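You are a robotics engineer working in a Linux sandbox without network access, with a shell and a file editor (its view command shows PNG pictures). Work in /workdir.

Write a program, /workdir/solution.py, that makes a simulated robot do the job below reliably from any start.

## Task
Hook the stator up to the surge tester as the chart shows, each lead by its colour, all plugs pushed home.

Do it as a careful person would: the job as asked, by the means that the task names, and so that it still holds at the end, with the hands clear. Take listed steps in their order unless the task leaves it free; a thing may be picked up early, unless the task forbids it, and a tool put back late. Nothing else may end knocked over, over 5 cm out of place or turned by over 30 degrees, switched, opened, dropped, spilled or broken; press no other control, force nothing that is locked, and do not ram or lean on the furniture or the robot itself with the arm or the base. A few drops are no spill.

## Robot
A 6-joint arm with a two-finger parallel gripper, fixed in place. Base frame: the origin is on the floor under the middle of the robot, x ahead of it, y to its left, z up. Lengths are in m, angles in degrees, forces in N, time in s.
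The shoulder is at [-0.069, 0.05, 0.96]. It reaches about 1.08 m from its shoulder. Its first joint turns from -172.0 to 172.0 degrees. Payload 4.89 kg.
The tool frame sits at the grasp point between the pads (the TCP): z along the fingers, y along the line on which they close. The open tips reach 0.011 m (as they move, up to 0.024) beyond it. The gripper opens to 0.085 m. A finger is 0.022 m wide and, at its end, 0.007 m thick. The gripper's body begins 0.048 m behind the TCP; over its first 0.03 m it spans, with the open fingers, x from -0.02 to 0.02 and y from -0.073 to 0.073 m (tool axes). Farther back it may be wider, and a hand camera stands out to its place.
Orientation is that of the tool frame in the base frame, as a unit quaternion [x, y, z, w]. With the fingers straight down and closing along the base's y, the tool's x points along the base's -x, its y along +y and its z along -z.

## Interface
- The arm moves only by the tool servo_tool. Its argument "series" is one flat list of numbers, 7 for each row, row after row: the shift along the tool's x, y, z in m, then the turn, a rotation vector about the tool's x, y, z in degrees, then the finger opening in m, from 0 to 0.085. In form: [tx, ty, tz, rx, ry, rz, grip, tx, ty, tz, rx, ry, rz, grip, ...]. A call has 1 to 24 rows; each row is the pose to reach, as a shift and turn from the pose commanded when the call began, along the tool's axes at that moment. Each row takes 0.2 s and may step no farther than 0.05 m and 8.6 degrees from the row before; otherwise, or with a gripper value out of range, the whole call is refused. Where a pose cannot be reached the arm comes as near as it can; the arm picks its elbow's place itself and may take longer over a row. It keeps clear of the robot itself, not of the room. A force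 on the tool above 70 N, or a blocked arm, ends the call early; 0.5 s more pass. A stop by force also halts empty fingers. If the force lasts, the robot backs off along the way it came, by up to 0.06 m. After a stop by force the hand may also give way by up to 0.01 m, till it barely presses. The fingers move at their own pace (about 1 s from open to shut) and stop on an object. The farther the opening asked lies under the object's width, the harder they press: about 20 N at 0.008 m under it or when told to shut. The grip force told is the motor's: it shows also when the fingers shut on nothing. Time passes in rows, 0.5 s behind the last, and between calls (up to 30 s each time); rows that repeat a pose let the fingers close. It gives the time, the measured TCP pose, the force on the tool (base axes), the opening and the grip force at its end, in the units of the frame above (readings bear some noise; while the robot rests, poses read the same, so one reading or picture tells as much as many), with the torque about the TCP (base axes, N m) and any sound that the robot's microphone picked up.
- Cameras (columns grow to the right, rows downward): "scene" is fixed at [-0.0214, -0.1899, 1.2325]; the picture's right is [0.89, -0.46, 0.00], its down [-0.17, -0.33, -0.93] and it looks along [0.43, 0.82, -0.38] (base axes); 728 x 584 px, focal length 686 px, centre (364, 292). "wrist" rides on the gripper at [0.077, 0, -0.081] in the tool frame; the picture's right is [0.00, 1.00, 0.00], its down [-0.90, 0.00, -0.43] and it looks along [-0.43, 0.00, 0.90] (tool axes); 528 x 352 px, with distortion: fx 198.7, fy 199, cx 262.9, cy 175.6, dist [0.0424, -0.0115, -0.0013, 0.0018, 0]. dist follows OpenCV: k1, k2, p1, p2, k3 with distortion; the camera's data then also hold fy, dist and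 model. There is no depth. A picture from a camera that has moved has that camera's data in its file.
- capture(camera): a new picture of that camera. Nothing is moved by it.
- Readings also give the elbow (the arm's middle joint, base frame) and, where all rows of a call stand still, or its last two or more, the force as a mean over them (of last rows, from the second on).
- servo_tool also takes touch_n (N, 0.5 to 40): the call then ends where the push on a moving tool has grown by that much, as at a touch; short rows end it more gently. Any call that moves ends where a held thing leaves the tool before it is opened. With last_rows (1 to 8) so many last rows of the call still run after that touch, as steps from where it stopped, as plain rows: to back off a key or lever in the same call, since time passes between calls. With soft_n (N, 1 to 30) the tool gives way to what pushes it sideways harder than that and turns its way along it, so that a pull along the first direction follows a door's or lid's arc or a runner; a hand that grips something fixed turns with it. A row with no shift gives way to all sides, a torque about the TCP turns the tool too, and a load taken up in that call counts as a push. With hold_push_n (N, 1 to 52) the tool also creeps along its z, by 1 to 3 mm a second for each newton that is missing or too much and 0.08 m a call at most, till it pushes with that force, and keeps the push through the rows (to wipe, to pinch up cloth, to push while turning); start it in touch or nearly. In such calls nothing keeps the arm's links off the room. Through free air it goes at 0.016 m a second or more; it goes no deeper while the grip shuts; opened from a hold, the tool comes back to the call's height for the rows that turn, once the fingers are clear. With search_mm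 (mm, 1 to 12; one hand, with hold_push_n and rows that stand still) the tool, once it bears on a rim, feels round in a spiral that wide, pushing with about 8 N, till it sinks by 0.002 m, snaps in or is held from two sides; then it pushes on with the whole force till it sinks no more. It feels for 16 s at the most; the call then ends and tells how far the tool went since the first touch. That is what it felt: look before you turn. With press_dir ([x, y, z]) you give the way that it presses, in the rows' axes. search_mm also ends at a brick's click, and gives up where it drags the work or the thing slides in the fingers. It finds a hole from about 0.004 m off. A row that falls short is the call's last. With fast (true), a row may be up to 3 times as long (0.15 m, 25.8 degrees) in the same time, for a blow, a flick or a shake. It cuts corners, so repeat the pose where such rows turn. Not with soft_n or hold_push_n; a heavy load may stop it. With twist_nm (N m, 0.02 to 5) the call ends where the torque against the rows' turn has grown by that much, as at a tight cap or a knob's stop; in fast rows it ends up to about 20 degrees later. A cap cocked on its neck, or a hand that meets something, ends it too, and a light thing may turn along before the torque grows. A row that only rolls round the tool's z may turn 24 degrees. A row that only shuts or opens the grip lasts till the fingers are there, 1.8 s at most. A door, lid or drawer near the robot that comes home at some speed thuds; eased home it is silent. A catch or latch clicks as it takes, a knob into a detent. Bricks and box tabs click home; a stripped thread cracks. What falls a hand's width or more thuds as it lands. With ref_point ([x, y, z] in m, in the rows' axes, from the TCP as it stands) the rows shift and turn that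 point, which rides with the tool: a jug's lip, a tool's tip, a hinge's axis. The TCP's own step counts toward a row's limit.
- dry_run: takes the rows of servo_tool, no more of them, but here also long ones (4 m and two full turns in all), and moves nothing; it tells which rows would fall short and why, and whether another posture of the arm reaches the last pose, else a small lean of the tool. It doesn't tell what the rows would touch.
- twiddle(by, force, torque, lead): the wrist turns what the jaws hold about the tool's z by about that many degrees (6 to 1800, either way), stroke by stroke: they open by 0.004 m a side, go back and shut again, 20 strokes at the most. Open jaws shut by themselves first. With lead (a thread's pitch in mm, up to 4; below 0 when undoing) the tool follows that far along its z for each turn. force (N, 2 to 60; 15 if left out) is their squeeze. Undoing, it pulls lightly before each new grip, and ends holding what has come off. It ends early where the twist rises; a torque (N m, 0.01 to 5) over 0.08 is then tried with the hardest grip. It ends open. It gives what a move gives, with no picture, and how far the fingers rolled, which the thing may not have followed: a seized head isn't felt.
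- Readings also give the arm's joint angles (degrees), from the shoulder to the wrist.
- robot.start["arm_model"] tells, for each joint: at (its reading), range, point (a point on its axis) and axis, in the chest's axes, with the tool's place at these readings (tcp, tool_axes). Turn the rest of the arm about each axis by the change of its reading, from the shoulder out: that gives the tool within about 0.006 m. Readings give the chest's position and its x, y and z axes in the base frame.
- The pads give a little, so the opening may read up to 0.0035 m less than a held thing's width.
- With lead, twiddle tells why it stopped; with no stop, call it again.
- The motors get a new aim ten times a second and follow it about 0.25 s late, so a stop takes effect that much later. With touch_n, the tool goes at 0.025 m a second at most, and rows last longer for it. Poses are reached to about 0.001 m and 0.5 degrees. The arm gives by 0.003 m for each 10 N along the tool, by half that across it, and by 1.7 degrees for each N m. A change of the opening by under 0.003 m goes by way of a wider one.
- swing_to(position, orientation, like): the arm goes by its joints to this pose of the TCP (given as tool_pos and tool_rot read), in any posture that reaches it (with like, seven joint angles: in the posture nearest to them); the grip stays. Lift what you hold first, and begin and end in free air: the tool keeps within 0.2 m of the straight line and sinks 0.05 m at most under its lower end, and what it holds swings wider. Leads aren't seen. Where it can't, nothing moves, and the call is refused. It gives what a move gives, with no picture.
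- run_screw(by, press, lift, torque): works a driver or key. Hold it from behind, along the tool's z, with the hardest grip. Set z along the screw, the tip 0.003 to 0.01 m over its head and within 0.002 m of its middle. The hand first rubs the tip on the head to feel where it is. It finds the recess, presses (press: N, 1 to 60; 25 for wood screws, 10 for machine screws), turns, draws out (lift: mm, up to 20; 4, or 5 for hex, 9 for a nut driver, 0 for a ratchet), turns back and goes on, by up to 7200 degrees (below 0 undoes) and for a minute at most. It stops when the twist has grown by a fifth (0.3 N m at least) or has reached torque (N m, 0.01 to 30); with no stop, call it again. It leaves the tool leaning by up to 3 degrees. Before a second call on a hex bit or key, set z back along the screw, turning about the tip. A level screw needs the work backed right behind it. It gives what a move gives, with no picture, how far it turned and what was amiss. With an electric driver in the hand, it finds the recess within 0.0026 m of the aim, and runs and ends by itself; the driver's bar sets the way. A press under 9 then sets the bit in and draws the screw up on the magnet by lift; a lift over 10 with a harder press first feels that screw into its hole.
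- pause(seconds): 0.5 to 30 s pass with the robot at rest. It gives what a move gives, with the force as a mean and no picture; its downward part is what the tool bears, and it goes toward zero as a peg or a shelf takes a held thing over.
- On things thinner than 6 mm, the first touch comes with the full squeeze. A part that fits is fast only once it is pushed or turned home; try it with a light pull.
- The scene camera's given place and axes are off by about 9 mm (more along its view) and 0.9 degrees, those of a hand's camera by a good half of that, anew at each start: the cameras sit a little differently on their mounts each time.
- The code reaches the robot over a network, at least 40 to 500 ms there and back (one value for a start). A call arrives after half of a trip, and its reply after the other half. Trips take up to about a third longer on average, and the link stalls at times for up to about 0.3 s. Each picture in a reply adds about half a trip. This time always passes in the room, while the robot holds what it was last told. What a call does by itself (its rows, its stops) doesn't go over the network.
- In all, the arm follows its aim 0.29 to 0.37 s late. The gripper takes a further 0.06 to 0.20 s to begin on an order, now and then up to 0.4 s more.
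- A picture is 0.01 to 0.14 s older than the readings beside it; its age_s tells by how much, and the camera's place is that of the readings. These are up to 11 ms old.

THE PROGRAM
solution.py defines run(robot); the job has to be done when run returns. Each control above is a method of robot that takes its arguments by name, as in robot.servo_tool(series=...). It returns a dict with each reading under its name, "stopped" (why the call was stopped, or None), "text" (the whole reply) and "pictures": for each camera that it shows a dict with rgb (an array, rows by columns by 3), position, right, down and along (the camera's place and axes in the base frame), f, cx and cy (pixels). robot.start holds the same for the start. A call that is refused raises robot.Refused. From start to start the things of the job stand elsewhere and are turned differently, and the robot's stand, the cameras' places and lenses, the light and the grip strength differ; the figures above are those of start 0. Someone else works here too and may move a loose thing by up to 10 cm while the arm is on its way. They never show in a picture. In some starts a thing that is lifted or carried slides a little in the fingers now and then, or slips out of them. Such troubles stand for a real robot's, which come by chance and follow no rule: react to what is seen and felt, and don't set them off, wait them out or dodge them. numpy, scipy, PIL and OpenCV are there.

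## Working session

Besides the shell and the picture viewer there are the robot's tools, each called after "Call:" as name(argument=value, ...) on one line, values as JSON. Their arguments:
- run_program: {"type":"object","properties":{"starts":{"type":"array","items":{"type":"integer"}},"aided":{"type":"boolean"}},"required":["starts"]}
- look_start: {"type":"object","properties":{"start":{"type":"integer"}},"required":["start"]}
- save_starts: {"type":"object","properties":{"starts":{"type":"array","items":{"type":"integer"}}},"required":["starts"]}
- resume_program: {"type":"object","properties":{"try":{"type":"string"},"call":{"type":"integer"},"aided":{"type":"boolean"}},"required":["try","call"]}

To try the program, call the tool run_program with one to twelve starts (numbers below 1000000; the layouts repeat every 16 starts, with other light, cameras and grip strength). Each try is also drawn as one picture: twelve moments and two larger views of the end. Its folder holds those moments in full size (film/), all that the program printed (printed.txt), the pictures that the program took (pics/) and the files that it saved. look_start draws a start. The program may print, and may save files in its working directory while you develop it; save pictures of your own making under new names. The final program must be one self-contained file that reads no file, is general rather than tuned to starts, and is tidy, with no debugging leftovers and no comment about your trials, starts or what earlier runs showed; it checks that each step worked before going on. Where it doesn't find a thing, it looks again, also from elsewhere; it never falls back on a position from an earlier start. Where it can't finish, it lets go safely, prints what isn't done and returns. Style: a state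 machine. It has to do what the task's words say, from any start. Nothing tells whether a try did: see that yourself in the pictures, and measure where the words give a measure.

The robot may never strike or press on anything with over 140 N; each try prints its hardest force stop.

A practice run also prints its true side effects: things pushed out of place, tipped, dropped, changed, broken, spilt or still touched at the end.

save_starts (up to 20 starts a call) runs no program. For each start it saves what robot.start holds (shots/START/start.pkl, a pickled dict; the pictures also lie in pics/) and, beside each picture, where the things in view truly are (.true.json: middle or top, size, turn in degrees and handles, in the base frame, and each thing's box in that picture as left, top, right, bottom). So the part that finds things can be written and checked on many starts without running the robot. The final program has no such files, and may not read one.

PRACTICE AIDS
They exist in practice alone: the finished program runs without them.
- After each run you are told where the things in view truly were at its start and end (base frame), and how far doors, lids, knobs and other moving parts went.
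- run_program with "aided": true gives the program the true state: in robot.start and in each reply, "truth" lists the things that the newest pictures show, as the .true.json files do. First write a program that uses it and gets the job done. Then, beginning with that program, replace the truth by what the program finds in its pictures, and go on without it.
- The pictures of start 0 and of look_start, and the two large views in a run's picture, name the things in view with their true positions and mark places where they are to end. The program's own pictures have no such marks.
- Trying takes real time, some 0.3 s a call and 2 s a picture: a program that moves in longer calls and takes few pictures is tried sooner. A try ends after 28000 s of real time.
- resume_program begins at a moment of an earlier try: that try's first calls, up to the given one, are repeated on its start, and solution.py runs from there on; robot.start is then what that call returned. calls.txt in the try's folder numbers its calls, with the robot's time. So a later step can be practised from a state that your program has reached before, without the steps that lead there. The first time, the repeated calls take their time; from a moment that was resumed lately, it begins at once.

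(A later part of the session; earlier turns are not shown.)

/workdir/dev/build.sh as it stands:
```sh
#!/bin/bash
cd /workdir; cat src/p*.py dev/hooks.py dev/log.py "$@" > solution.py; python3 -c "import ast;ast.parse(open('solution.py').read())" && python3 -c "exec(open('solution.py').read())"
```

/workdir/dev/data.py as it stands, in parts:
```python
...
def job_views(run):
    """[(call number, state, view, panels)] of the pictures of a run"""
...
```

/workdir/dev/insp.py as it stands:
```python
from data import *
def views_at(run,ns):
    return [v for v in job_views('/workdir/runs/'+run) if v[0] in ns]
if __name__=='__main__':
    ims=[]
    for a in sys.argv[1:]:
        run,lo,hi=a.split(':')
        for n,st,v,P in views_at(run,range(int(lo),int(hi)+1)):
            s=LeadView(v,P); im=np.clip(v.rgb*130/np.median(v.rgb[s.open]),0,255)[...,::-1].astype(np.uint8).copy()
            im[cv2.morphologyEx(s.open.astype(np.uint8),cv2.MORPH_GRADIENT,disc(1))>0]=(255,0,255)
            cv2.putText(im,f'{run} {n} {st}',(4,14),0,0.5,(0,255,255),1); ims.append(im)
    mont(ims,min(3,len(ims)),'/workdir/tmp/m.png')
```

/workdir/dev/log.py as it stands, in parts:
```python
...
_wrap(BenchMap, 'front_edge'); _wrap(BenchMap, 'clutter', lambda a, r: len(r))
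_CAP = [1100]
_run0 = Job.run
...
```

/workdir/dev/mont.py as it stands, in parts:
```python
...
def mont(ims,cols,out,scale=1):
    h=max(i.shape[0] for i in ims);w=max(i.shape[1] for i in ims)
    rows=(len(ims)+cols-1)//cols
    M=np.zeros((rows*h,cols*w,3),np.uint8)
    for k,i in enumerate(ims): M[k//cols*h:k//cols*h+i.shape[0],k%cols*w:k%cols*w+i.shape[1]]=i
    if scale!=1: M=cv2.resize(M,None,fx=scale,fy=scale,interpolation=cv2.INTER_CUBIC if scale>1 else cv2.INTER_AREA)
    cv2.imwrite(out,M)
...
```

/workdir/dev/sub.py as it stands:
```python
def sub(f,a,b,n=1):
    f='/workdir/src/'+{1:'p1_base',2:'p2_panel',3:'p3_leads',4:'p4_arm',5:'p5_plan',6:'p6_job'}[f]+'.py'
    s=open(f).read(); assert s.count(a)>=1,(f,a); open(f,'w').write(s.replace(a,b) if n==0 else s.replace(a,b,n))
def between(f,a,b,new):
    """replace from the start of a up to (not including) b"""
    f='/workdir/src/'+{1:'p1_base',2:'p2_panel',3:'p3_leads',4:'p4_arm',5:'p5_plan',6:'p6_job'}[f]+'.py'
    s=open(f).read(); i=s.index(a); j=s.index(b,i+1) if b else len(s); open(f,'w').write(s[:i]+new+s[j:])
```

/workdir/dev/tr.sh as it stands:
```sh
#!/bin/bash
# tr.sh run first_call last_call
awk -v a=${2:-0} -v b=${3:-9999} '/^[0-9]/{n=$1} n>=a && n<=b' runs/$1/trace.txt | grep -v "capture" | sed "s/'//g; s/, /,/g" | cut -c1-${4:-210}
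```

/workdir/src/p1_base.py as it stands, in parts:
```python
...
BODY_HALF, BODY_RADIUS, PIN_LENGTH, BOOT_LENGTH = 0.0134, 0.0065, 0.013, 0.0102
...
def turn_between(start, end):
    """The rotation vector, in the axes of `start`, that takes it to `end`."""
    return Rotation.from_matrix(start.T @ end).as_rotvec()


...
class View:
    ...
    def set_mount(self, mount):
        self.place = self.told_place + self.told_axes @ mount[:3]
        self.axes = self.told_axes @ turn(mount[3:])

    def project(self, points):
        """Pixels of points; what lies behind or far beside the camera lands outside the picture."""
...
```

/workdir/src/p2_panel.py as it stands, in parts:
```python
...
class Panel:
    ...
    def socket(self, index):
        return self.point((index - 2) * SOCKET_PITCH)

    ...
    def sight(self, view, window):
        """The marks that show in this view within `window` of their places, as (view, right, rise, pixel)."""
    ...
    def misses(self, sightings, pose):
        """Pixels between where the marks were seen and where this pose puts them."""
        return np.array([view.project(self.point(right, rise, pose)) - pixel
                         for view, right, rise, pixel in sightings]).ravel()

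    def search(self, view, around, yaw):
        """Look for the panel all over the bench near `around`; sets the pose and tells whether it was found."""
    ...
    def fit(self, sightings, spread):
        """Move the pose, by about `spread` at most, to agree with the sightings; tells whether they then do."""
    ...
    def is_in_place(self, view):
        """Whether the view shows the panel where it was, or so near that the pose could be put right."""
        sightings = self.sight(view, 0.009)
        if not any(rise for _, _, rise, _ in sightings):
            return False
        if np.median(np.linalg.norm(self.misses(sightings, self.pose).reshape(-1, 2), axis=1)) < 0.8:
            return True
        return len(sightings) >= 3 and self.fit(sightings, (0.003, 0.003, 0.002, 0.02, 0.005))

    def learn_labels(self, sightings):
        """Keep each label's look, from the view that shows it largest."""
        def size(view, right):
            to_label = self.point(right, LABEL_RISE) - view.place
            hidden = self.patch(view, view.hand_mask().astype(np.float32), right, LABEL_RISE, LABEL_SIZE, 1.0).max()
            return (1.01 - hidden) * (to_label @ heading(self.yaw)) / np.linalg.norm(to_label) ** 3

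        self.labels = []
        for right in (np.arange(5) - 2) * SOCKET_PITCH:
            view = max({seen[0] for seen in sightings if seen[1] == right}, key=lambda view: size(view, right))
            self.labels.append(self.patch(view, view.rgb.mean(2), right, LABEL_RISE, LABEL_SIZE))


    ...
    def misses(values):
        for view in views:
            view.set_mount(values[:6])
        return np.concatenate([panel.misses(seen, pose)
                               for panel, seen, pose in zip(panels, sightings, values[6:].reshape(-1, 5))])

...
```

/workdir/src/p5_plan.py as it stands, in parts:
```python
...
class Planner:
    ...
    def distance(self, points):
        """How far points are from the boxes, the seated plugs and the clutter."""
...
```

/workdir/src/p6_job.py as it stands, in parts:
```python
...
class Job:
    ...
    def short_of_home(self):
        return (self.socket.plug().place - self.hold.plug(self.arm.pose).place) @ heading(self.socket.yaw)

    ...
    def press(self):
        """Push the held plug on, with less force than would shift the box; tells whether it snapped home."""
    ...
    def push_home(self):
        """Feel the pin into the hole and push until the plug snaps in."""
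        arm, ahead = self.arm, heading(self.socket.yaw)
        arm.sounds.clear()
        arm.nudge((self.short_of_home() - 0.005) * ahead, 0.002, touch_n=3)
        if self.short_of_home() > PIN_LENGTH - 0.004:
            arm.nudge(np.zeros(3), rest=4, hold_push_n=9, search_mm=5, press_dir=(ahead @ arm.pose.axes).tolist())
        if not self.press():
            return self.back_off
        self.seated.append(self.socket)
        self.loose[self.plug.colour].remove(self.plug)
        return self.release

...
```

```bash
cd /workdir; cat > dev/holds.py <<'E'
import sys,re,glob,numpy as np
H=r'hold\[([-\d.]+), ([-\d.]+), ([-\d.]+)\] y([-\d.]+) t([-\d.]+)'
rows=[]
for run in sorted(sum([glob.glob('/workdir/runs/%s*'%a) for a in sys.argv[1:]],[])):
    for l in open(run+'/trace.txt'):
        if l[0].isdigit():
            n=int(l.split()[0])
            if 'search_mm' in l: S=re.search(r'touch.: .\[(.*?)\]',l); S='S' 
        if '= aim' in l: lab=l.split()[3]; S='-'
        if 'refit ->' in l: a,b=[np.array(m,float) for m in re.findall(H,l)]; ag=float(l.strip(']\n').split()[-1])
        if 'press ->' in l:
            u,i=[np.array(m,float) for m in re.findall(H,l)]; rows.append((run[-2:],n,lab,'True' in l,S,a,b,u,i,ag))
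ok=[r for r in rows if r[3]]
np.set_printoptions(precision=1,suppress=True,linewidth=200)
def perp(h,i):
    t=np.radians(i[4]); d=(h-i); return np.array([d[1],-d[0]*np.sin(t)-d[2]*np.cos(t),-d[0]*np.cos(t)+d[2]*np.sin(t),d[4]])
print(len(rows),len(ok),'searched',sum(r[4]=='S' for r in rows))
for name,k in (('geo',5),('refit',6),('used',7)):
    D=np.array([perp(r[k],r[8]) for r in ok]); print(name,'side,up,ahead,pitch',D.mean(0),D.std(0),np.abs(D).max(0))
print('refit yaw',np.percentile([r[6][3] for r in rows],[2,10,50,90,98]),'refit pitch-geo',np.percentile([r[6][4]-r[5][4] for r in rows],[2,10,50,90,98]))
for r in rows:
    if not r[3] or abs(r[6][1])>1.2 or not np.allclose(r[5][[0,2]],r[7][[0,2]]) or abs(r[5][2]-23.3)>1.2: print(*r[:5],r[5],r[6],'used' if np.allclose(r[6],r[7]) else '    ',r[8],r[9])
E
python3 dev/holds.py 020
```

```text
84 79 searched 77
geo side,up,ahead,pitch [ 0.1 -0.   0.3  1.1] [0.8 1.3 1.1 2.2] [ 2.5  5.7  3.  12.2]
refit side,up,ahead,pitch [-0.2 -0.2  0.4  3.8] [0.6 1.3 1.1 2. ] [ 2.2  5.7  3.3 10.5]
used side,up,ahead,pitch [-0.2 -0.2  0.2  1.7] [0.6 1.3 1.1 0.9] [2.2 5.7 3.  5. ]
refit yaw [-3.4 -1.4 -0.1  0.5  2.5] refit pitch-geo [-1.1  0.3  2.8  5.1  6.6]
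48 206 FRAME False S [-0.4  0.  25.7 -0.  20. ] [-1.7  0.5 24.6  0.3 18.4]      [-10.7  -2.3  34.4  -0.3  19.5] 1.0
48 274 U True S [-2.3  0.  24.7  0.  19.6] [-2.6  0.5 24.8 -0.1 23.4]      [-1.2  0.  18.4  0.3 17.9] 1.0
51 178 A True S [-2.6  0.  23.  -0.  20.2] [-2.6 -0.3 23.7 -0.5 25. ] used [-2.2  0.9 23.5 -1.6 22.8] 1.0
52 47 TH True S [-2.1  0.  23.  -0.  19.7] [-1.1 -2.1 22.5 -0.9 23. ] used [-2.6 -1.4 24.4 -1.4 21.5] 0.6579
52 75 FRAME True S [-2.3  0.  23.2 -0.  20.2] [-1.8 -3.3 23.9 -1.9 22.9] used [-2.8 -1.1 23.1 -2.7 20.7] 0.9211
52 139 V True S [-0.9  0.  23.5 -0.  20.4] [-0.7 -2.1 27.5 -1.9 11.6] used [ 0.7 -2.4 22.6 -0.8  8.2] 0.8936
52 167 SENSE True S [-1.8  0.  23.2 -0.  20.2] [-0.1 -1.8 21.5  0.3 24.5] used [ 0.2 -2.5 24.1  0.3 21.4] 0.7
52 197 W True S [-1.6  0.  23.  -0.  20.2] [-1.3 -3.2 23.7 -1.5 22.7] used [-1.5 -1.1 23.6 -2.4 21.2] 0.8158
52 233 B True S [-2.1  0.  22.7  0.  20.3] [-1.5 -2.4 22.6  0.4 24.2] used [-1.8 -2.1 23.2 -0.2 21.5] 1.0
52 262 EARTH True S [-2.2  0.  23.   0.  19.9] [-2.3 -3.2 23.2 -1.5 24.7] used [-3.1 -1.7 23.1 -1.6 23.1] 1.0
52 288 U False S [-2.4  0.  23.4  0.  20.2] [-1.5 -2.7 24.  -0.2 24.4] used [-10.9  -4.1  34.3  -0.3  24.2] 1.0
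52 326 U True S [-1.8  0.  23.   0.  20.1] [-2.3 -2.7 23.5 -0.3 24.5] used [-2.4 -2.1 23.4 -0.2 22.1] 1.0
52 355 A True S [-2.6  0.  23.   0.  20.2] [-2.1 -2.9 23.7 -1.2 23.9] used [ 0.1 -2.  24.4 -1.4 21.4] 1.0
52 394 C True S [-2.6  0.  22.7  0.  19.8] [-2.3 -3.5 23.8 -2.  21.8] used [-1.6 -1.6 23.2 -2.  20.4] 0.7179
54 82 EARTH False S [ 0.2  0.  25.8 -0.  19.8] [-0.9  1.1 27.2  4.5 24.1] used [-5.2 -1.7 25.4  4.2 22. ] 1.0
54 98 EARTH True S [-0.9  1.1 27.2  4.5 24.1] [-0.7 -0.5 27.6 -0.8 23.3] used [ 0.9 -0.4 24.9 -1.2 21.6] 1.0
54 190 V False S [-1.   0.  25.  -0.  20.8] [-1.6 -0.9 25.3 -2.9 27.9] used [-3.6 -0.2 27.7 -2.9 26. ] 0.8065
54 204 V False S [-1.6 -0.9 25.3 -2.9 27.9] [-1.4 -1.9 26.  -4.7 30.6]      [-3.4  0.2 27.1 -3.  26.9] 0.7241
54 239 V True S [-3.   0.  21.2 -0.  21.1] [-2.7 -0.3 21.7 -0.  25.3]      [-3.7 -0.1 23.1  0.2 20.2] 1.0
54 369 C True S [-1.2  0.  21.5  0.  20.1] [-1.4 -0.3 21.7 -0.4 24.2]      [-1.2 -0.1 21.4 -0.3 19. ] 1.0
55 86 EARTH True S [-2.4  0.  22.9 -0.  20.1] [-4.3 -0.3 21.8 -0.3 27.1] used [-5.1  0.3 21.3 -0.6 25. ] 1.0
55 202 B True S [-3.3  0.  21.5  0.  16.6] [-2.6 -0.2 22.4  0.6 22.3] used [-4.1 -0.4 25.9  1.1 21.1] 1.0
56 67 TH True S [ 0.5  0.  27.  -0.  25.2] [ 0.1 -0.6 27.1 -4.4 27.9] used [ 2.7  0.4 26.5 -4.6 25.4] 1.0
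56 163 SENSE True S [-1.3  0.  24.7 -0.  30.2] [-2.1  0.3 24.4  1.5 31.9]      [-1.3  0.  24.4  0.2 28.3] 1.0
56 302 C True S [-2.2  0.  22.7  0.  19.6] [-2.2  0.  23.1  0.1 25.3] used [-2.6  0.  23.1 -0.2 23.8] 1.0
56 332 W True S [-2.9  0.  22.7 -0.  19.9] [-2.6  0.2 23.3 -0.1 25.1] used [-3.3  0.3 23.  -0.3 23.5] 1.0
63 97 SENSE True - [-1.1  0.  26.1 -0.  19.9] [-1.2  1.6 26.1  5.3 21. ] used [-1.7  0.9 26.6  4.9 20.4] 0.9474
63 253 EARTH True S [-2.1  0.  21.7 -0.  20.3] [-2.4  0.4 21.9  0.6 23.9]      [-2.4 -0.2 23.1  0.3 17.1] 1.0
63 281 A True S [-2.7  0.  21.7 -0.  19.9] [-2.7  0.2 21.9  0.4 21.7]      [-1.2  0.2 22.6 -0.2 17.9] 1.0
```

```bash
cd /workdir; dev/tr.sh 020_start55 364 375 170 | grep "#"; cat > tmp/a.py <<'E'
from insp import *
ims=[]
V=[v for v in job_views('runs/020_start55') if v[1]=='sight_socket'][-2:]
for n,st,v,P in V:
    im=np.clip(v.rgb*1.3,0,255)[...,::-1].astype(np.uint8).copy()
    for p in P:
        for i in range(5): cv2.circle(im,tuple(map(int,v.project(p.socket(i)))),2,(255,0,255),-1)
    ims.append(im)
mont(ims,2,'tmp/m.png',1.5)
E
dev/py tmp/a.py; grep -c "is_in_place -> False" runs/020*/trace.txt;  grep -h "fit ->" runs/020*/trace.txt | wc -l
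```

```text
# touch_down -> -0.0009
# ===== carry C blue cpu21
# way_round -> [P[0.3821,0.6314,0.8826] y9 t31]
# ===== sight_socket C blue cpu21
# is_in_place -> False
# ===== give_back C blue cpu23
# ===== put_down C blue cpu23
# free_spot -> blue@[0.3914,0.5315,0.7465] y8.7 p0.0
# way_round -> [P[0.3776,0.5294,0.8847] y9 t20]
# replace_plug -> blue@[0.3855,0.5319,0.7465] y8.7 p0.0
# ===== find_panels C blue cpu23
# fit -> [tester,6,True,[0.4937,0.6477,0.7802,0.1526,-0.0002]]
# fit -> [stator,5,True,[0.4837,0.4116,0.7796,-0.1536,-0.0005]]
# ===== scan C blue cpu26
runs/020_start48/trace.txt:0
runs/020_start51/trace.txt:0
runs/020_start52/trace.txt:0
runs/020_start53/trace.txt:0
runs/020_start54/trace.txt:0
runs/020_start55/trace.txt:1
runs/020_start56/trace.txt:0
runs/020_start63/trace.txt:0
107
```

View /workdir/tmp/m.png

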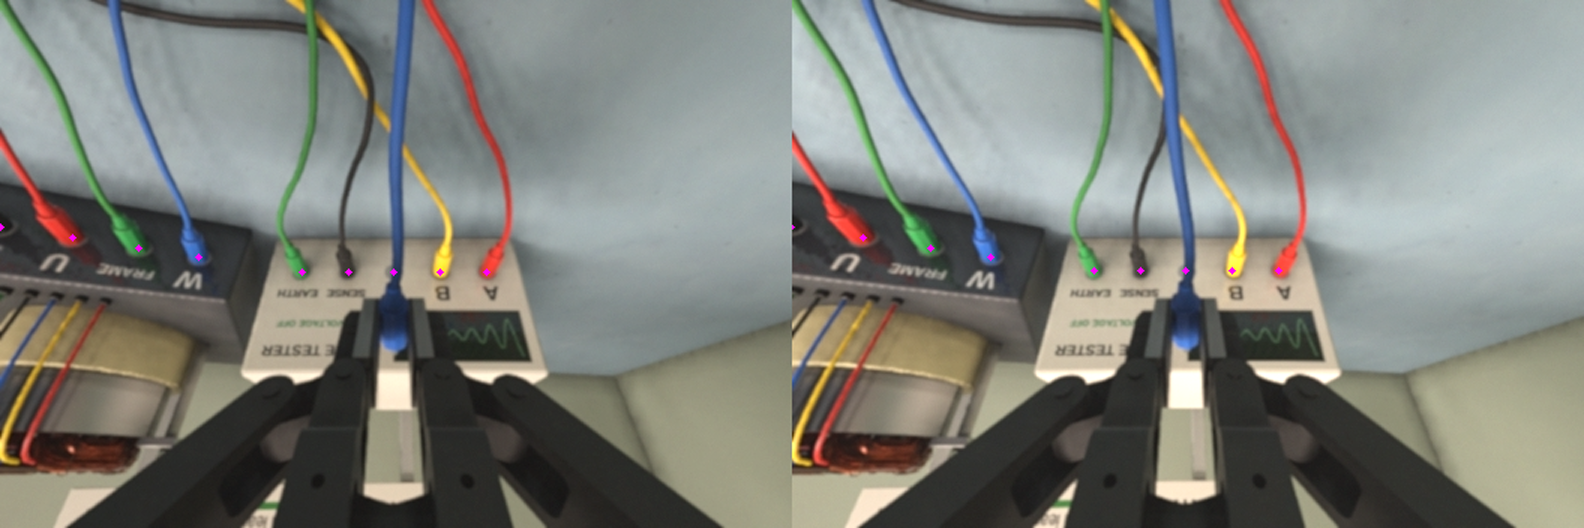

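```bash
cd /workdir; cat > tmp/a.py <<'E'
from insp import *
def with_labels(run):
    V=job_views('runs/'+run); M=[v for v in V if v[1] in('find_panels','measure_panels')][:7]; J=[v for v in V if v[1]=='scan'][0]
    labels=[]
    for k,p in enumerate(J[3]):
        S=[]
        for v in M: v[2].set_mount(np.r_[(J[2].place-J[2].told_place)@J[2].told_axes, turn_between(J[2].told_axes,J[2].axes)]); S+=p.sight(v[2],0.004)
        p.learn_labels(S); labels.append(p.labels)
    for v in V:
        for p,l in zip(v[3],labels): p.labels=l
    return V
for run in ('020_start55','020_start52'):
  for n,st,v,P in with_labels(run):
    if st=='sight_socket':
        p=min(P,key=lambda p:p.distance(v.tool[1])); S=p.sight(v,0.009)
        print(n,p.name[:3],''.join('L' if s[2] else 'r' for s in S),np.round(p.misses(S,p.pose),1).tolist())
E
dev/py tmp/a.py
```

```text
38 sta rrrrLLL [-0.4, -0.5, -0.2, -0.4, -0.1, -0.3, 0.0, -0.2, -0.2, -0.4, -0.1, -0.7, -0.2, -0.5]
76 tes rrrLLL [-0.7, -0.3, -0.4, -0.1, -0.2, 0.1, -0.6, -0.3, -0.5, -0.3, -0.4, -0.2]
109 sta rrrLL [-0.3, 0.0, -0.1, 0.1, -0.1, 0.1, -0.1, 0.1, -0.0, -0.3]
191 tes rrrLL [-0.2, -0.0, -0.1, 0.2, 0.0, 0.2, -0.0, 0.1, -0.1, 0.3]
220 tes rrLL [-0.8, -0.7, -0.4, -0.4, -0.7, -0.7, -0.6, -0.6]
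249 sta rrLL [-0.3, 0.0, 0.0, 0.1, -0.2, -0.0, -0.1, -0.4]
280 sta rLL [-0.1, -0.0, 0.1, 0.0, 0.0, -0.0]
310 tes rLLL [0.1, 0.6, 0.1, 0.7, 0.0, 0.8, -0.4, 0.8]
340 sta LLL [0.1, 0.0, 0.1, 0.3, -0.0, 0.1]
368 tes LL [0.8, 0.6, 0.4, 0.7]
396 tes LL [-0.2, 0.3, -0.1, 0.4]
37 sta rrrrLL [-0.3, -0.1, -0.2, -0.2, -0.2, -0.2, -0.1, -0.2, -0.2, -0.1, -0.3, -0.0]
65 sta rrrLL [-0.3, -0.0, -0.1, -0.0, 0.0, -0.2, -0.1, -0.2, -0.2, 0.1]
127 sta rrLLL [-0.3, -0.2, -0.1, -0.2, -0.2, -0.3, -0.4, -0.4, -0.1, -0.1]
156 tes rrrrLL [-0.1, -0.1, -0.1, -0.1, -0.1, -0.1, -0.2, -0.0, -0.1, -0.0, -0.1, -0.1]
186 tes rrrrLLLLL [-0.7, -0.0, -0.5, 0.0, -0.3, 0.1, -0.4, 0.0, -0.7, -0.0, -0.5, -0.1, -0.3, -0.1, 0.1, 0.1, 0.0, 0.1]
222 tes rrrLL [-0.1, -0.0, -0.0, 0.1, -0.5, 0.1, -0.2, 0.2, -0.1, 0.1]
251 tes rrLLL [0.1, 0.1, 0.2, 0.1, 0.1, 0.2, 0.1, 0.0, 0.2, 0.0]
279 sta LL [0.2, -0.3, 0.1, -0.1]
291 sta LL [0.1, -0.3, 0.0, -0.1]
315 sta LL [0.2, -0.2, 0.2, -0.2]
345 tes rLLL [-0.1, 0.3, -0.1, 0.2, -0.1, 0.5, -0.3, 0.3]
383 tes LL [-0.1, 0.2, -0.1, 0.3]
```

```bash
cd /workdir; dev/py - <<'E'
from sub import *
between(2,'        if np.median(np.linalg.norm(self.misses','    def learn_labels','''        miss = np.median(np.linalg.norm(self.misses(sightings, self.pose).reshape(-1, 2), axis=1))
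        return miss < 0.8 or ((len(sightings) >= 2 or miss < 2) and self.fit(sightings, (0.003, 0.003, 0.002, 0.02, 0.005)))

''')
sub(6,'''        if not self.press():
            return self.back_off
''','''        if self.short_of_home() > PIN_LENGTH - 0.0025 or not self.press():
            return self.back_off
''')
E
sed -i 's/_CAP = \[1100\]/_CAP = [1700]/' dev/log.py; dev/build.sh
```

```text
(no output)
```

Call:
run_program(starts=[49,50,57,58,59,60,61,62])

```text
start 49: the program ran to its end; ended at 1339 s after 663 calls; force stops 0; side effects: none; picture: runs/021_start49/film.png
truly, at the start (base frame, m): red test lead middle [0.312, -0.536, 0.743]; red test plug middle [0.494, -0.353, 0.746], turned -42.0 degrees; red test plug middle [0.129, -0.718, 0.746], turned -40.0 degrees; yellow test lead middle [0.327, -0.688, 0.743]; yellow test plug middle [0.468, -0.472, 0.746], turned -39.0 degrees; yellow test plug middle [0.195, -0.91, 0.746], turned 148.0 degrees; blue test lead middle [0.264, -0.525, 0.743]; blue test plug middle [0.439, -0.337, 0.746], turned -41.0 degrees; blue test plug middle [0.087, -0.714, 0.746], turned 128.0 degrees; black test lead middle [0.387, -0.695, 0.743]; black test plug middle [0.521, -0.474, 0.746], turned -29.0 degrees; black test plug middle [0.253, -0.915, 0.746], turned 0.0 degrees; green test lead middle [0.361, -0.534, 0.743]; green test plug middle [0.541, -0.349, 0.746], turned -42.0 degrees; green test plug middle [0.18, -0.718, 0.746], turned 123.0 degrees
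truly, at the end (base frame, m): red test lead middle [0.371, -0.52, 0.757]; red test plug middle [0.578, -0.492, 0.78], turned -140.0 degrees; red test plug middle [0.321, -0.688, 0.78], turned 48.0 degrees; yellow test lead middle [0.342, -0.572, 0.764]; yellow test plug middle [0.55, -0.52, 0.78], turned 46.0 degrees; yellow test plug middle [0.265, -0.745, 0.78], turned -124.0 degrees; blue test lead middle [0.346, -0.517, 0.757]; blue test plug middle [0.522, -0.549, 0.78], turned 35.0 degrees; blue test plug middle [0.376, -0.63, 0.78], turned -138.0 degrees; black test lead middle [0.345, -0.605, 0.759]; black test plug middle [0.494, -0.577, 0.78], turned -133.0 degrees; black test plug middle [0.293, -0.717, 0.78], turned -133.0 degrees; green test lead middle [0.339, -0.578, 0.754]; green test plug middle [0.466, -0.606, 0.78], turned -135.0 degrees; green test plug middle [0.348, -0.659, 0.78], turned -133.0 degrees; stator contact block middle [0.398, -0.762, 0.831], turned -134.0 degrees
All ten plugs are home.
10 seated; {'scan': 10, 'free_lead': 6, 'peel': 5, 'inspect': 19, 'draw_out': 1, 'put_down': 2, 'give_back': 1, 'tow': 2, 'check': 2} pushes 10 last finish

start 50: the program ran to its end; ended at 1540 s after 808 calls; force stops 0; side effects: none; picture: runs/021_start50/film.png
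truly, at the start (base frame, m): red test lead middle [0.306, 0.515, 0.743]; red test plug middle [0.297, 0.769, 0.746], turned 18.0 degrees; red test plug middle [0.305, 0.259, 0.746], turned 6.0 degrees; yellow test lead middle [0.367, 0.51, 0.743]; yellow test plug middle [0.366, 0.768, 0.746], turned 2.0 degrees; yellow test plug middle [0.367, 0.252, 0.746], turned 177.0 degrees; blue test lead middle [0.243, 0.464, 0.743]; blue test plug middle [0.244, 0.721, 0.746], turned 2.0 degrees; blue test plug middle [0.24, 0.205, 0.746], turned 156.0 degrees; black test lead middle [0.428, 0.466, 0.743]; black test plug middle [0.428, 0.722, 0.746], turned -4.0 degrees; black test plug middle [0.442, 0.209, 0.746], turned -178.0 degrees; green test lead middle [0.265, 0.593, 0.743]; green test plug middle [0.256, 0.85, 0.746], turned 6.0 degrees; green test plug middle [0.311, 0.348, 0.746], turned -153.0 degrees
truly, at the end (base frame, m): red test lead middle [0.341, 0.535, 0.758]; red test plug middle [0.46, 0.711, 0.78], turned 93.0 degrees; red test plug middle [0.425, 0.37, 0.78], turned 96.0 degrees; yellow test lead middle [0.358, 0.481, 0.756]; yellow test plug middle [0.462, 0.672, 0.78], turned -84.0 degrees; yellow test plug middle [0.429, 0.29, 0.78], turned -95.0 degrees; blue test lead middle [0.317, 0.527, 0.759]; blue test plug middle [0.464, 0.632, 0.78], turned -85.0 degrees; blue test plug middle [0.421, 0.449, 0.78], turned 94.0 degrees; black test lead middle [0.338, 0.463, 0.76]; black test plug middle [0.467, 0.592, 0.78], turned 95.0 degrees; black test plug middle [0.427, 0.329, 0.78], turned -92.0 degrees; green test lead middle [0.318, 0.493, 0.757]; green test plug middle [0.469, 0.552, 0.78], turned 91.0 degrees; green test plug middle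 [0.423, 0.409, 0.78], turned 94.0 degrees; stator contact block middle [0.532, 0.375, 0.831], turned -87.0 degrees
All ten plugs are home.
10 seated; {'scan': 10, 'free_lead': 1, 'peel': 1, 'inspect': 34, 'draw_out': 6, 'tow': 7, 'postpone': 2, 'back_off': 1, 'lost': 1, 'check': 3, 'fetch': 2, 'reseat': 1} pushes 10 last finish

start 57: the program ran to its end; ended at 739 s after 333 calls; force stops 0; side effects: none; picture: runs/021_start57/film.png
truly, at the start (base frame, m): red test lead middle [0.346, 0.67, 0.743]; red test plug middle [0.36, 0.926, 0.746], turned 0.0 degrees; red test plug middle [0.316, 0.417, 0.747], turned -7.0 degrees; yellow test lead middle [0.416, 0.542, 0.743]; yellow test plug middle [0.417, 0.799, 0.746], turned 2.0 degrees; yellow test plug middle [0.413, 0.284, 0.746], turned 177.0 degrees; blue test lead middle [0.33, 0.476, 0.743]; blue test plug middle [0.329, 0.722, 0.746], turned -25.0 degrees; blue test plug middle [0.377, 0.226, 0.746], turned 149.0 degrees; black test lead middle [0.471, 0.515, 0.743]; black test plug middle [0.485, 0.773, 0.746], turned -2.0 degrees; black test plug middle [0.454, 0.258, 0.746], turned 164.0 degrees; green test lead middle [0.379, 0.568, 0.743]; green test plug middle [0.381, 0.826, 0.746], turned 2.0 degrees; green test plug middle [0.388, 0.311, 0.746], turned 164.0 degrees
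truly, at the end (base frame, m): red test lead middle [0.407, 0.592, 0.76]; red test plug middle [0.523, 0.743, 0.78], turned -89.0 degrees; red test plug middle [0.52, 0.424, 0.78], turned 66.0 degrees; yellow test lead middle [0.405, 0.539, 0.756]; yellow test plug middle [0.52, 0.703, 0.78], turned -93.0 degrees; yellow test plug middle [0.492, 0.348, 0.78], turned -173.0 degrees; blue test lead middle [0.413, 0.553, 0.761]; blue test plug middle [0.517, 0.664, 0.78], turned 86.0 degrees; blue test plug middle [0.546, 0.499, 0.78], turned -109.0 degrees; black test lead middle [0.399, 0.546, 0.756]; black test plug middle [0.514, 0.624, 0.78], turned -94.0 degrees; black test plug middle [0.506, 0.386, 0.78], turned -109.0 degrees; green test lead middle [0.411, 0.554, 0.758]; green test plug middle [0.511, 0.584, 0.78], turned -116.0 degrees; green test plug middle [0.533, 0.461, 0.78], turned -130.0 degrees; stator contact block middle [0.62, 0.387, 0.831], turned -110.0 degrees
All ten plugs are home.
10 seated; {'scan': 1, 'inspect': 11, 'draw_out': 1, 'check': 1} pushes 10 last finish

start 58: the program ran to its end; ended at 1170 s after 528 calls; force stops 0; side effects: none; picture: runs/021_start58/film.png
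truly, at the start (base frame, m): red test lead middle [0.343, 0.528, 0.743]; red test plug middle [0.343, 0.786, 0.746], turned 3.0 degrees; red test plug middle [0.343, 0.27, 0.746], turned 6.0 degrees; yellow test lead middle [0.495, 0.394, 0.744]; yellow test plug middle [0.488, 0.636, 0.746], turned -22.0 degrees; yellow test plug middle [0.564, 0.153, 0.746], turned 16.0 degrees; blue test lead middle [0.429, 0.618, 0.743]; blue test plug middle [0.432, 0.875, 0.746], turned 2.0 degrees; blue test plug middle [0.425, 0.364, 0.747], turned -24.0 degrees; black test lead middle [0.412, 0.485, 0.744]; black test plug middle [0.418, 0.74, 0.746], turned 178.0 degrees; black test plug middle [0.417, 0.229, 0.746], turned -1.0 degrees; green test lead middle [0.382, 0.496, 0.743]; green test plug middle [0.377, 0.754, 0.746], turned 3.0 degrees; green test plug middle [0.385, 0.238, 0.746], turned 166.0 degrees; small rotor middle [0.46, 0.075, 0.807], turned -90.0 degrees
truly, at the end (base frame, m): red test lead middle [0.388, 0.54, 0.76]; red test plug middle [0.502, 0.701, 0.78], turned -89.0 degrees; red test plug middle [0.496, 0.374, 0.78], turned -103.0 degrees; yellow test lead middle [0.435, 0.475, 0.762]; yellow test plug middle [0.502, 0.661, 0.78], turned -86.0 degrees; yellow test plug middle [0.484, 0.295, 0.78], turned -102.0 degrees; blue test lead middle [0.432, 0.597, 0.751]; blue test plug middle [0.503, 0.621, 0.78], turned -90.0 degrees; blue test plug middle [0.509, 0.453, 0.78], turned 82.0 degrees; black test lead middle [0.409, 0.47, 0.756]; black test plug middle [0.504, 0.582, 0.78], turned -90.0 degrees; black test plug middle [0.49, 0.334, 0.78], turned -98.0 degrees; green test lead middle [0.402, 0.461, 0.761]; green test plug middle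 [0.505, 0.541, 0.78], turned -89.0 degrees; green test plug middle [0.502, 0.413, 0.78], turned 84.0 degrees; stator contact block middle [0.602, 0.357, 0.831], turned -99.0 degrees
All ten plugs are home.
10 seated; {'scan': 6, 'free_lead': 2, 'peel': 2, 'inspect': 16, 'draw_out': 1, 'give_back': 2, 'put_down': 2, 'tow': 1, 'check': 2} pushes 10 last finish

start 59: the program ran to its end; ended at 1233 s after 677 calls; force stops 0; side effects: none; picture: runs/021_start59/film.png
truly, at the start (base frame, m): red test lead middle [0.354, 0.539, 0.744]; red test plug middle [0.424, 0.778, 0.746], turned -33.0 degrees; red test plug middle [0.348, 0.284, 0.746], turned 179.0 degrees; yellow test lead middle [0.49, 0.626, 0.743]; yellow test plug middle [0.502, 0.882, 0.746], turned 178.0 degrees; yellow test plug middle [0.492, 0.369, 0.746], turned 1.0 degrees; blue test lead middle [0.326, 0.644, 0.744]; blue test plug middle [0.344, 0.898, 0.746], turned -180.0 degrees; blue test plug middle [0.323, 0.387, 0.746], turned -5.0 degrees; black test lead middle [0.461, 0.526, 0.743]; black test plug middle [0.448, 0.784, 0.746], turned 8.0 degrees; black test plug middle [0.49, 0.271, 0.746], turned -172.0 degrees; green test lead middle [0.35, 0.605, 0.743]; green test plug middle [0.308, 0.86, 0.746], turned 7.0 degrees; green test plug middle [0.392, 0.351, 0.746], turned 176.0 degrees
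truly, at the end (base frame, m): red test lead middle [0.394, 0.537, 0.758]; red test plug middle [0.47, 0.729, 0.78], turned -68.0 degrees; red test plug middle [0.526, 0.416, 0.78], turned 96.0 degrees; yellow test lead middle [0.433, 0.514, 0.76]; yellow test plug middle [0.483, 0.691, 0.78], turned 112.0 degrees; yellow test plug middle [0.531, 0.336, 0.78], turned -86.0 degrees; blue test lead middle [0.382, 0.539, 0.759]; blue test plug middle [0.496, 0.653, 0.78], turned 133.0 degrees; blue test plug middle [0.521, 0.496, 0.78], turned 92.0 degrees; black test lead middle [0.403, 0.5, 0.755]; black test plug middle [0.508, 0.615, 0.78], turned -79.0 degrees; black test plug middle [0.528, 0.376, 0.78], turned 100.0 degrees; green test lead middle [0.399, 0.533, 0.757]; green test plug middle [0.52, 0.577, 0.78], turned -74.0 degrees; green test plug middle [0.522, 0.456, 0.78], turned 95.0 degrees; stator contact block middle [0.633, 0.423, 0.831], turned -86.0 degrees
All ten plugs are home.
10 seated; {'scan': 5, 'free_lead': 2, 'peel': 1, 'inspect': 22, 'draw_out': 8, 'tow': 5, 'put_down': 1, 'postpone': 1, 'check': 2} pushes 10 last finish

start 60: the program ran to its end; ended at 1062 s after 504 calls; force stops 0; side effects: none; picture: runs/021_start60/film.png
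truly, at the start (base frame, m): red test lead middle [0.349, 0.592, 0.743]; red test plug middle [0.349, 0.85, 0.746], turned 3.0 degrees; red test plug middle [0.349, 0.334, 0.746], turned 7.0 degrees; yellow test lead middle [0.443, 0.521, 0.744]; yellow test plug middle [0.457, 0.777, 0.746], turned -13.0 degrees; yellow test plug middle [0.438, 0.264, 0.746], turned 173.0 degrees; blue test lead middle [0.31, 0.523, 0.743]; blue test plug middle [0.318, 0.78, 0.746], turned 0.0 degrees; blue test plug middle [0.3, 0.265, 0.746], turned 169.0 degrees; black test lead middle [0.434, 0.685, 0.743]; black test plug middle [0.45, 0.941, 0.746], turned 1.0 degrees; black test plug middle [0.363, 0.442, 0.746], turned 141.0 degrees; green test lead middle [0.473, 0.607, 0.743]; green test plug middle [0.474, 0.864, 0.746], turned 4.0 degrees; green test plug middle [0.471, 0.349, 0.746], turned 6.0 degrees; small rotor middle [0.46, 0.175, 0.807], turned -90.0 degrees
truly, at the end (base frame, m): red test lead middle [0.379, 0.627, 0.758]; red test plug middle [0.491, 0.794, 0.78], turned -65.0 degrees; red test plug middle [0.488, 0.472, 0.78], turned 94.0 degrees; yellow test lead middle [0.392, 0.572, 0.756]; yellow test plug middle [0.495, 0.755, 0.78], turned -80.0 degrees; yellow test plug middle [0.485, 0.392, 0.78], turned -93.0 degrees; blue test lead middle [0.364, 0.619, 0.761]; blue test plug middle [0.5, 0.715, 0.78], turned -82.0 degrees; blue test plug middle [0.49, 0.552, 0.78], turned 90.0 degrees; black test lead middle [0.412, 0.602, 0.758]; black test plug middle [0.505, 0.675, 0.78], turned 100.0 degrees; black test plug middle [0.487, 0.432, 0.78], turned 88.0 degrees; green test lead middle [0.422, 0.574, 0.762]; green test plug middle [0.51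, 0.636, 0.78], turned -83.0 degrees; green test plug middle [0.489, 0.512, 0.78], turned 89.0 degrees; stator contact block middle [0.595, 0.468, 0.831], turned -92.0 degrees
All ten plugs are home.
10 seated; {'scan': 2, 'inspect': 21, 'draw_out': 5, 'back_off': 1, 'lost': 1, 'put_down': 1, 'tow': 1, 'check': 1} pushes 11 last finish

start 61: the program ran to its end; ended at 1163 s after 511 calls; force stops 0; side effects: none; picture: runs/021_start61/film.png
truly, at the start (base frame, m): red test lead middle [0.317, 0.484, 0.743]; red test plug middle [0.3, 0.741, 0.746], turned 6.0 degrees; red test plug middle [0.333, 0.226, 0.746], turned 10.0 degrees; yellow test lead middle [0.452, 0.624, 0.743]; yellow test plug middle [0.409, 0.874, 0.746], turned 11.0 degrees; yellow test plug middle [0.466, 0.373, 0.746], turned -3.0 degrees; blue test lead middle [0.281, 0.671, 0.743]; blue test plug middle [0.302, 0.928, 0.746], turned -3.0 degrees; blue test plug middle [0.258, 0.414, 0.746], turned 167.0 degrees; black test lead middle [0.445, 0.517, 0.744]; black test plug middle [0.393, 0.762, 0.747], turned 25.0 degrees; black test plug middle [0.451, 0.26, 0.746], turned -179.0 degrees; green test lead middle [0.378, 0.553, 0.743]; green test plug middle [0.337, 0.808, 0.746], turned 11.0 degrees; green test plug middle [0.417, 0.298, 0.746], turned 176.0 degrees
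truly, at the end (base frame, m): red test lead middle [0.36, 0.566, 0.759]; red test plug middle [0.447, 0.74, 0.78], turned -56.0 degrees; red test plug middle [0.492, 0.427, 0.78], turned -92.0 degrees; yellow test lead middle [0.374, 0.517, 0.757]; yellow test plug middle [0.453, 0.701, 0.78], turned -81.0 degrees; yellow test plug middle [0.493, 0.346, 0.78], turned -93.0 degrees; blue test lead middle [0.343, 0.57, 0.76]; blue test plug middle [0.459, 0.661, 0.78], turned -82.0 degrees; blue test plug middle [0.492, 0.506, 0.78], turned -92.0 degrees; black test lead middle [0.369, 0.53, 0.76]; black test plug middle [0.465, 0.622, 0.78], turned -83.0 degrees; black test plug middle [0.492, 0.386, 0.78], turned 91.0 degrees; green test lead middle [0.385, 0.541, 0.761]; green test plug middle [0.47, 0.582, 0.78], turned -83.0 degrees; green test plug middle [0.492, 0.466, 0.78], turned 90.0 degrees; stator contact block middle [0.599, 0.427, 0.831], turned -89.0 degrees
All ten plugs are home.
10 seated; {'scan': 1, 'inspect': 20, 'draw_out': 3, 'tow': 3, 'put_down': 1, 'check': 1} pushes 10 last finish

start 62: the program ran to its end; ended at 833 s after 361 calls; force stops 0; side effects: none; picture: runs/021_start62/film.png
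truly, at the start (base frame, m): red test lead middle [0.299, 0.542, 0.743]; red test plug middle [0.299, 0.8, 0.746], turned 3.0 degrees; red test plug middle [0.299, 0.284, 0.746], turned 5.0 degrees; yellow test lead middle [0.391, 0.639, 0.743]; yellow test plug middle [0.363, 0.895, 0.746], turned 8.0 degrees; yellow test plug middle [0.398, 0.381, 0.746], turned 173.0 degrees; blue test lead middle [0.248, 0.564, 0.743]; blue test plug middle [0.255, 0.822, 0.746], turned 1.0 degrees; blue test plug middle [0.24, 0.306, 0.746], turned 170.0 degrees; black test lead middle [0.427, 0.546, 0.744]; black test plug middle [0.407, 0.802, 0.746], turned 178.0 degrees; black test plug middle [0.445, 0.29, 0.747], turned -9.0 degrees; green test lead middle [0.434, 0.472, 0.743]; green test plug middle [0.427, 0.727, 0.746], turned 2.0 degrees; green test plug middle [0.433, 0.217, 0.746], turned 176.0 degrees
truly, at the end (base frame, m): red test lead middle [0.362, 0.566, 0.757]; red test plug middle [0.461, 0.753, 0.78], turned -86.0 degrees; red test plug middle [0.461, 0.411, 0.78], turned 96.0 degrees; yellow test lead middle [0.374, 0.519, 0.756]; yellow test plug middle [0.463, 0.714, 0.78], turned -86.0 degrees; yellow test plug middle [0.461, 0.331, 0.78], turned 118.0 degrees; blue test lead middle [0.333, 0.576, 0.757]; blue test plug middle [0.465, 0.674, 0.78], turned 76.0 degrees; blue test plug middle [0.461, 0.491, 0.78], turned -94.0 degrees; black test lead middle [0.348, 0.52, 0.758]; black test plug middle [0.467, 0.634, 0.78], turned -87.0 degrees; black test plug middle [0.46, 0.371, 0.78], turned -113.0 degrees; green test lead middle [0.363, 0.499, 0.762]; green test plug middle [0.469, 0.594, 0.78], turned -88.0 degrees; green test plug middle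 [0.461, 0.451, 0.78], turned -91.0 degrees; stator contact block middle [0.568, 0.41, 0.831], turned -90.0 degrees
All ten plugs are home.
10 seated; {'scan': 1, 'inspect': 15, 'draw_out': 1, 'tow': 1, 'check': 1} pushes 10 last finish
```

```bash
cd /workdir && ls && wc -l src/*.py dev/hooks.py dev/log.py && cat dev/build.sh && ls -d */ | head -50
```

```text
dev
pics
runs
shots
solution.py
src
start0
tmp
   212 src/p1_base.py
   220 src/p2_panel.py
   353 src/p3_leads.py
   159 src/p4_arm.py
   260 src/p5_plan.py
   683 src/p6_job.py
    26 dev/hooks.py
    58 dev/log.py
  1971 total
#!/bin/bash
cd /workdir; cat src/p*.py dev/hooks.py dev/log.py "$@" > solution.py; python3 -c "import ast;ast.parse(open('solution.py').read())" && python3 -c "exec(open('solution.py').read())"
dev/
pics/
runs/
shots/
src/
start0/
tmp/
```

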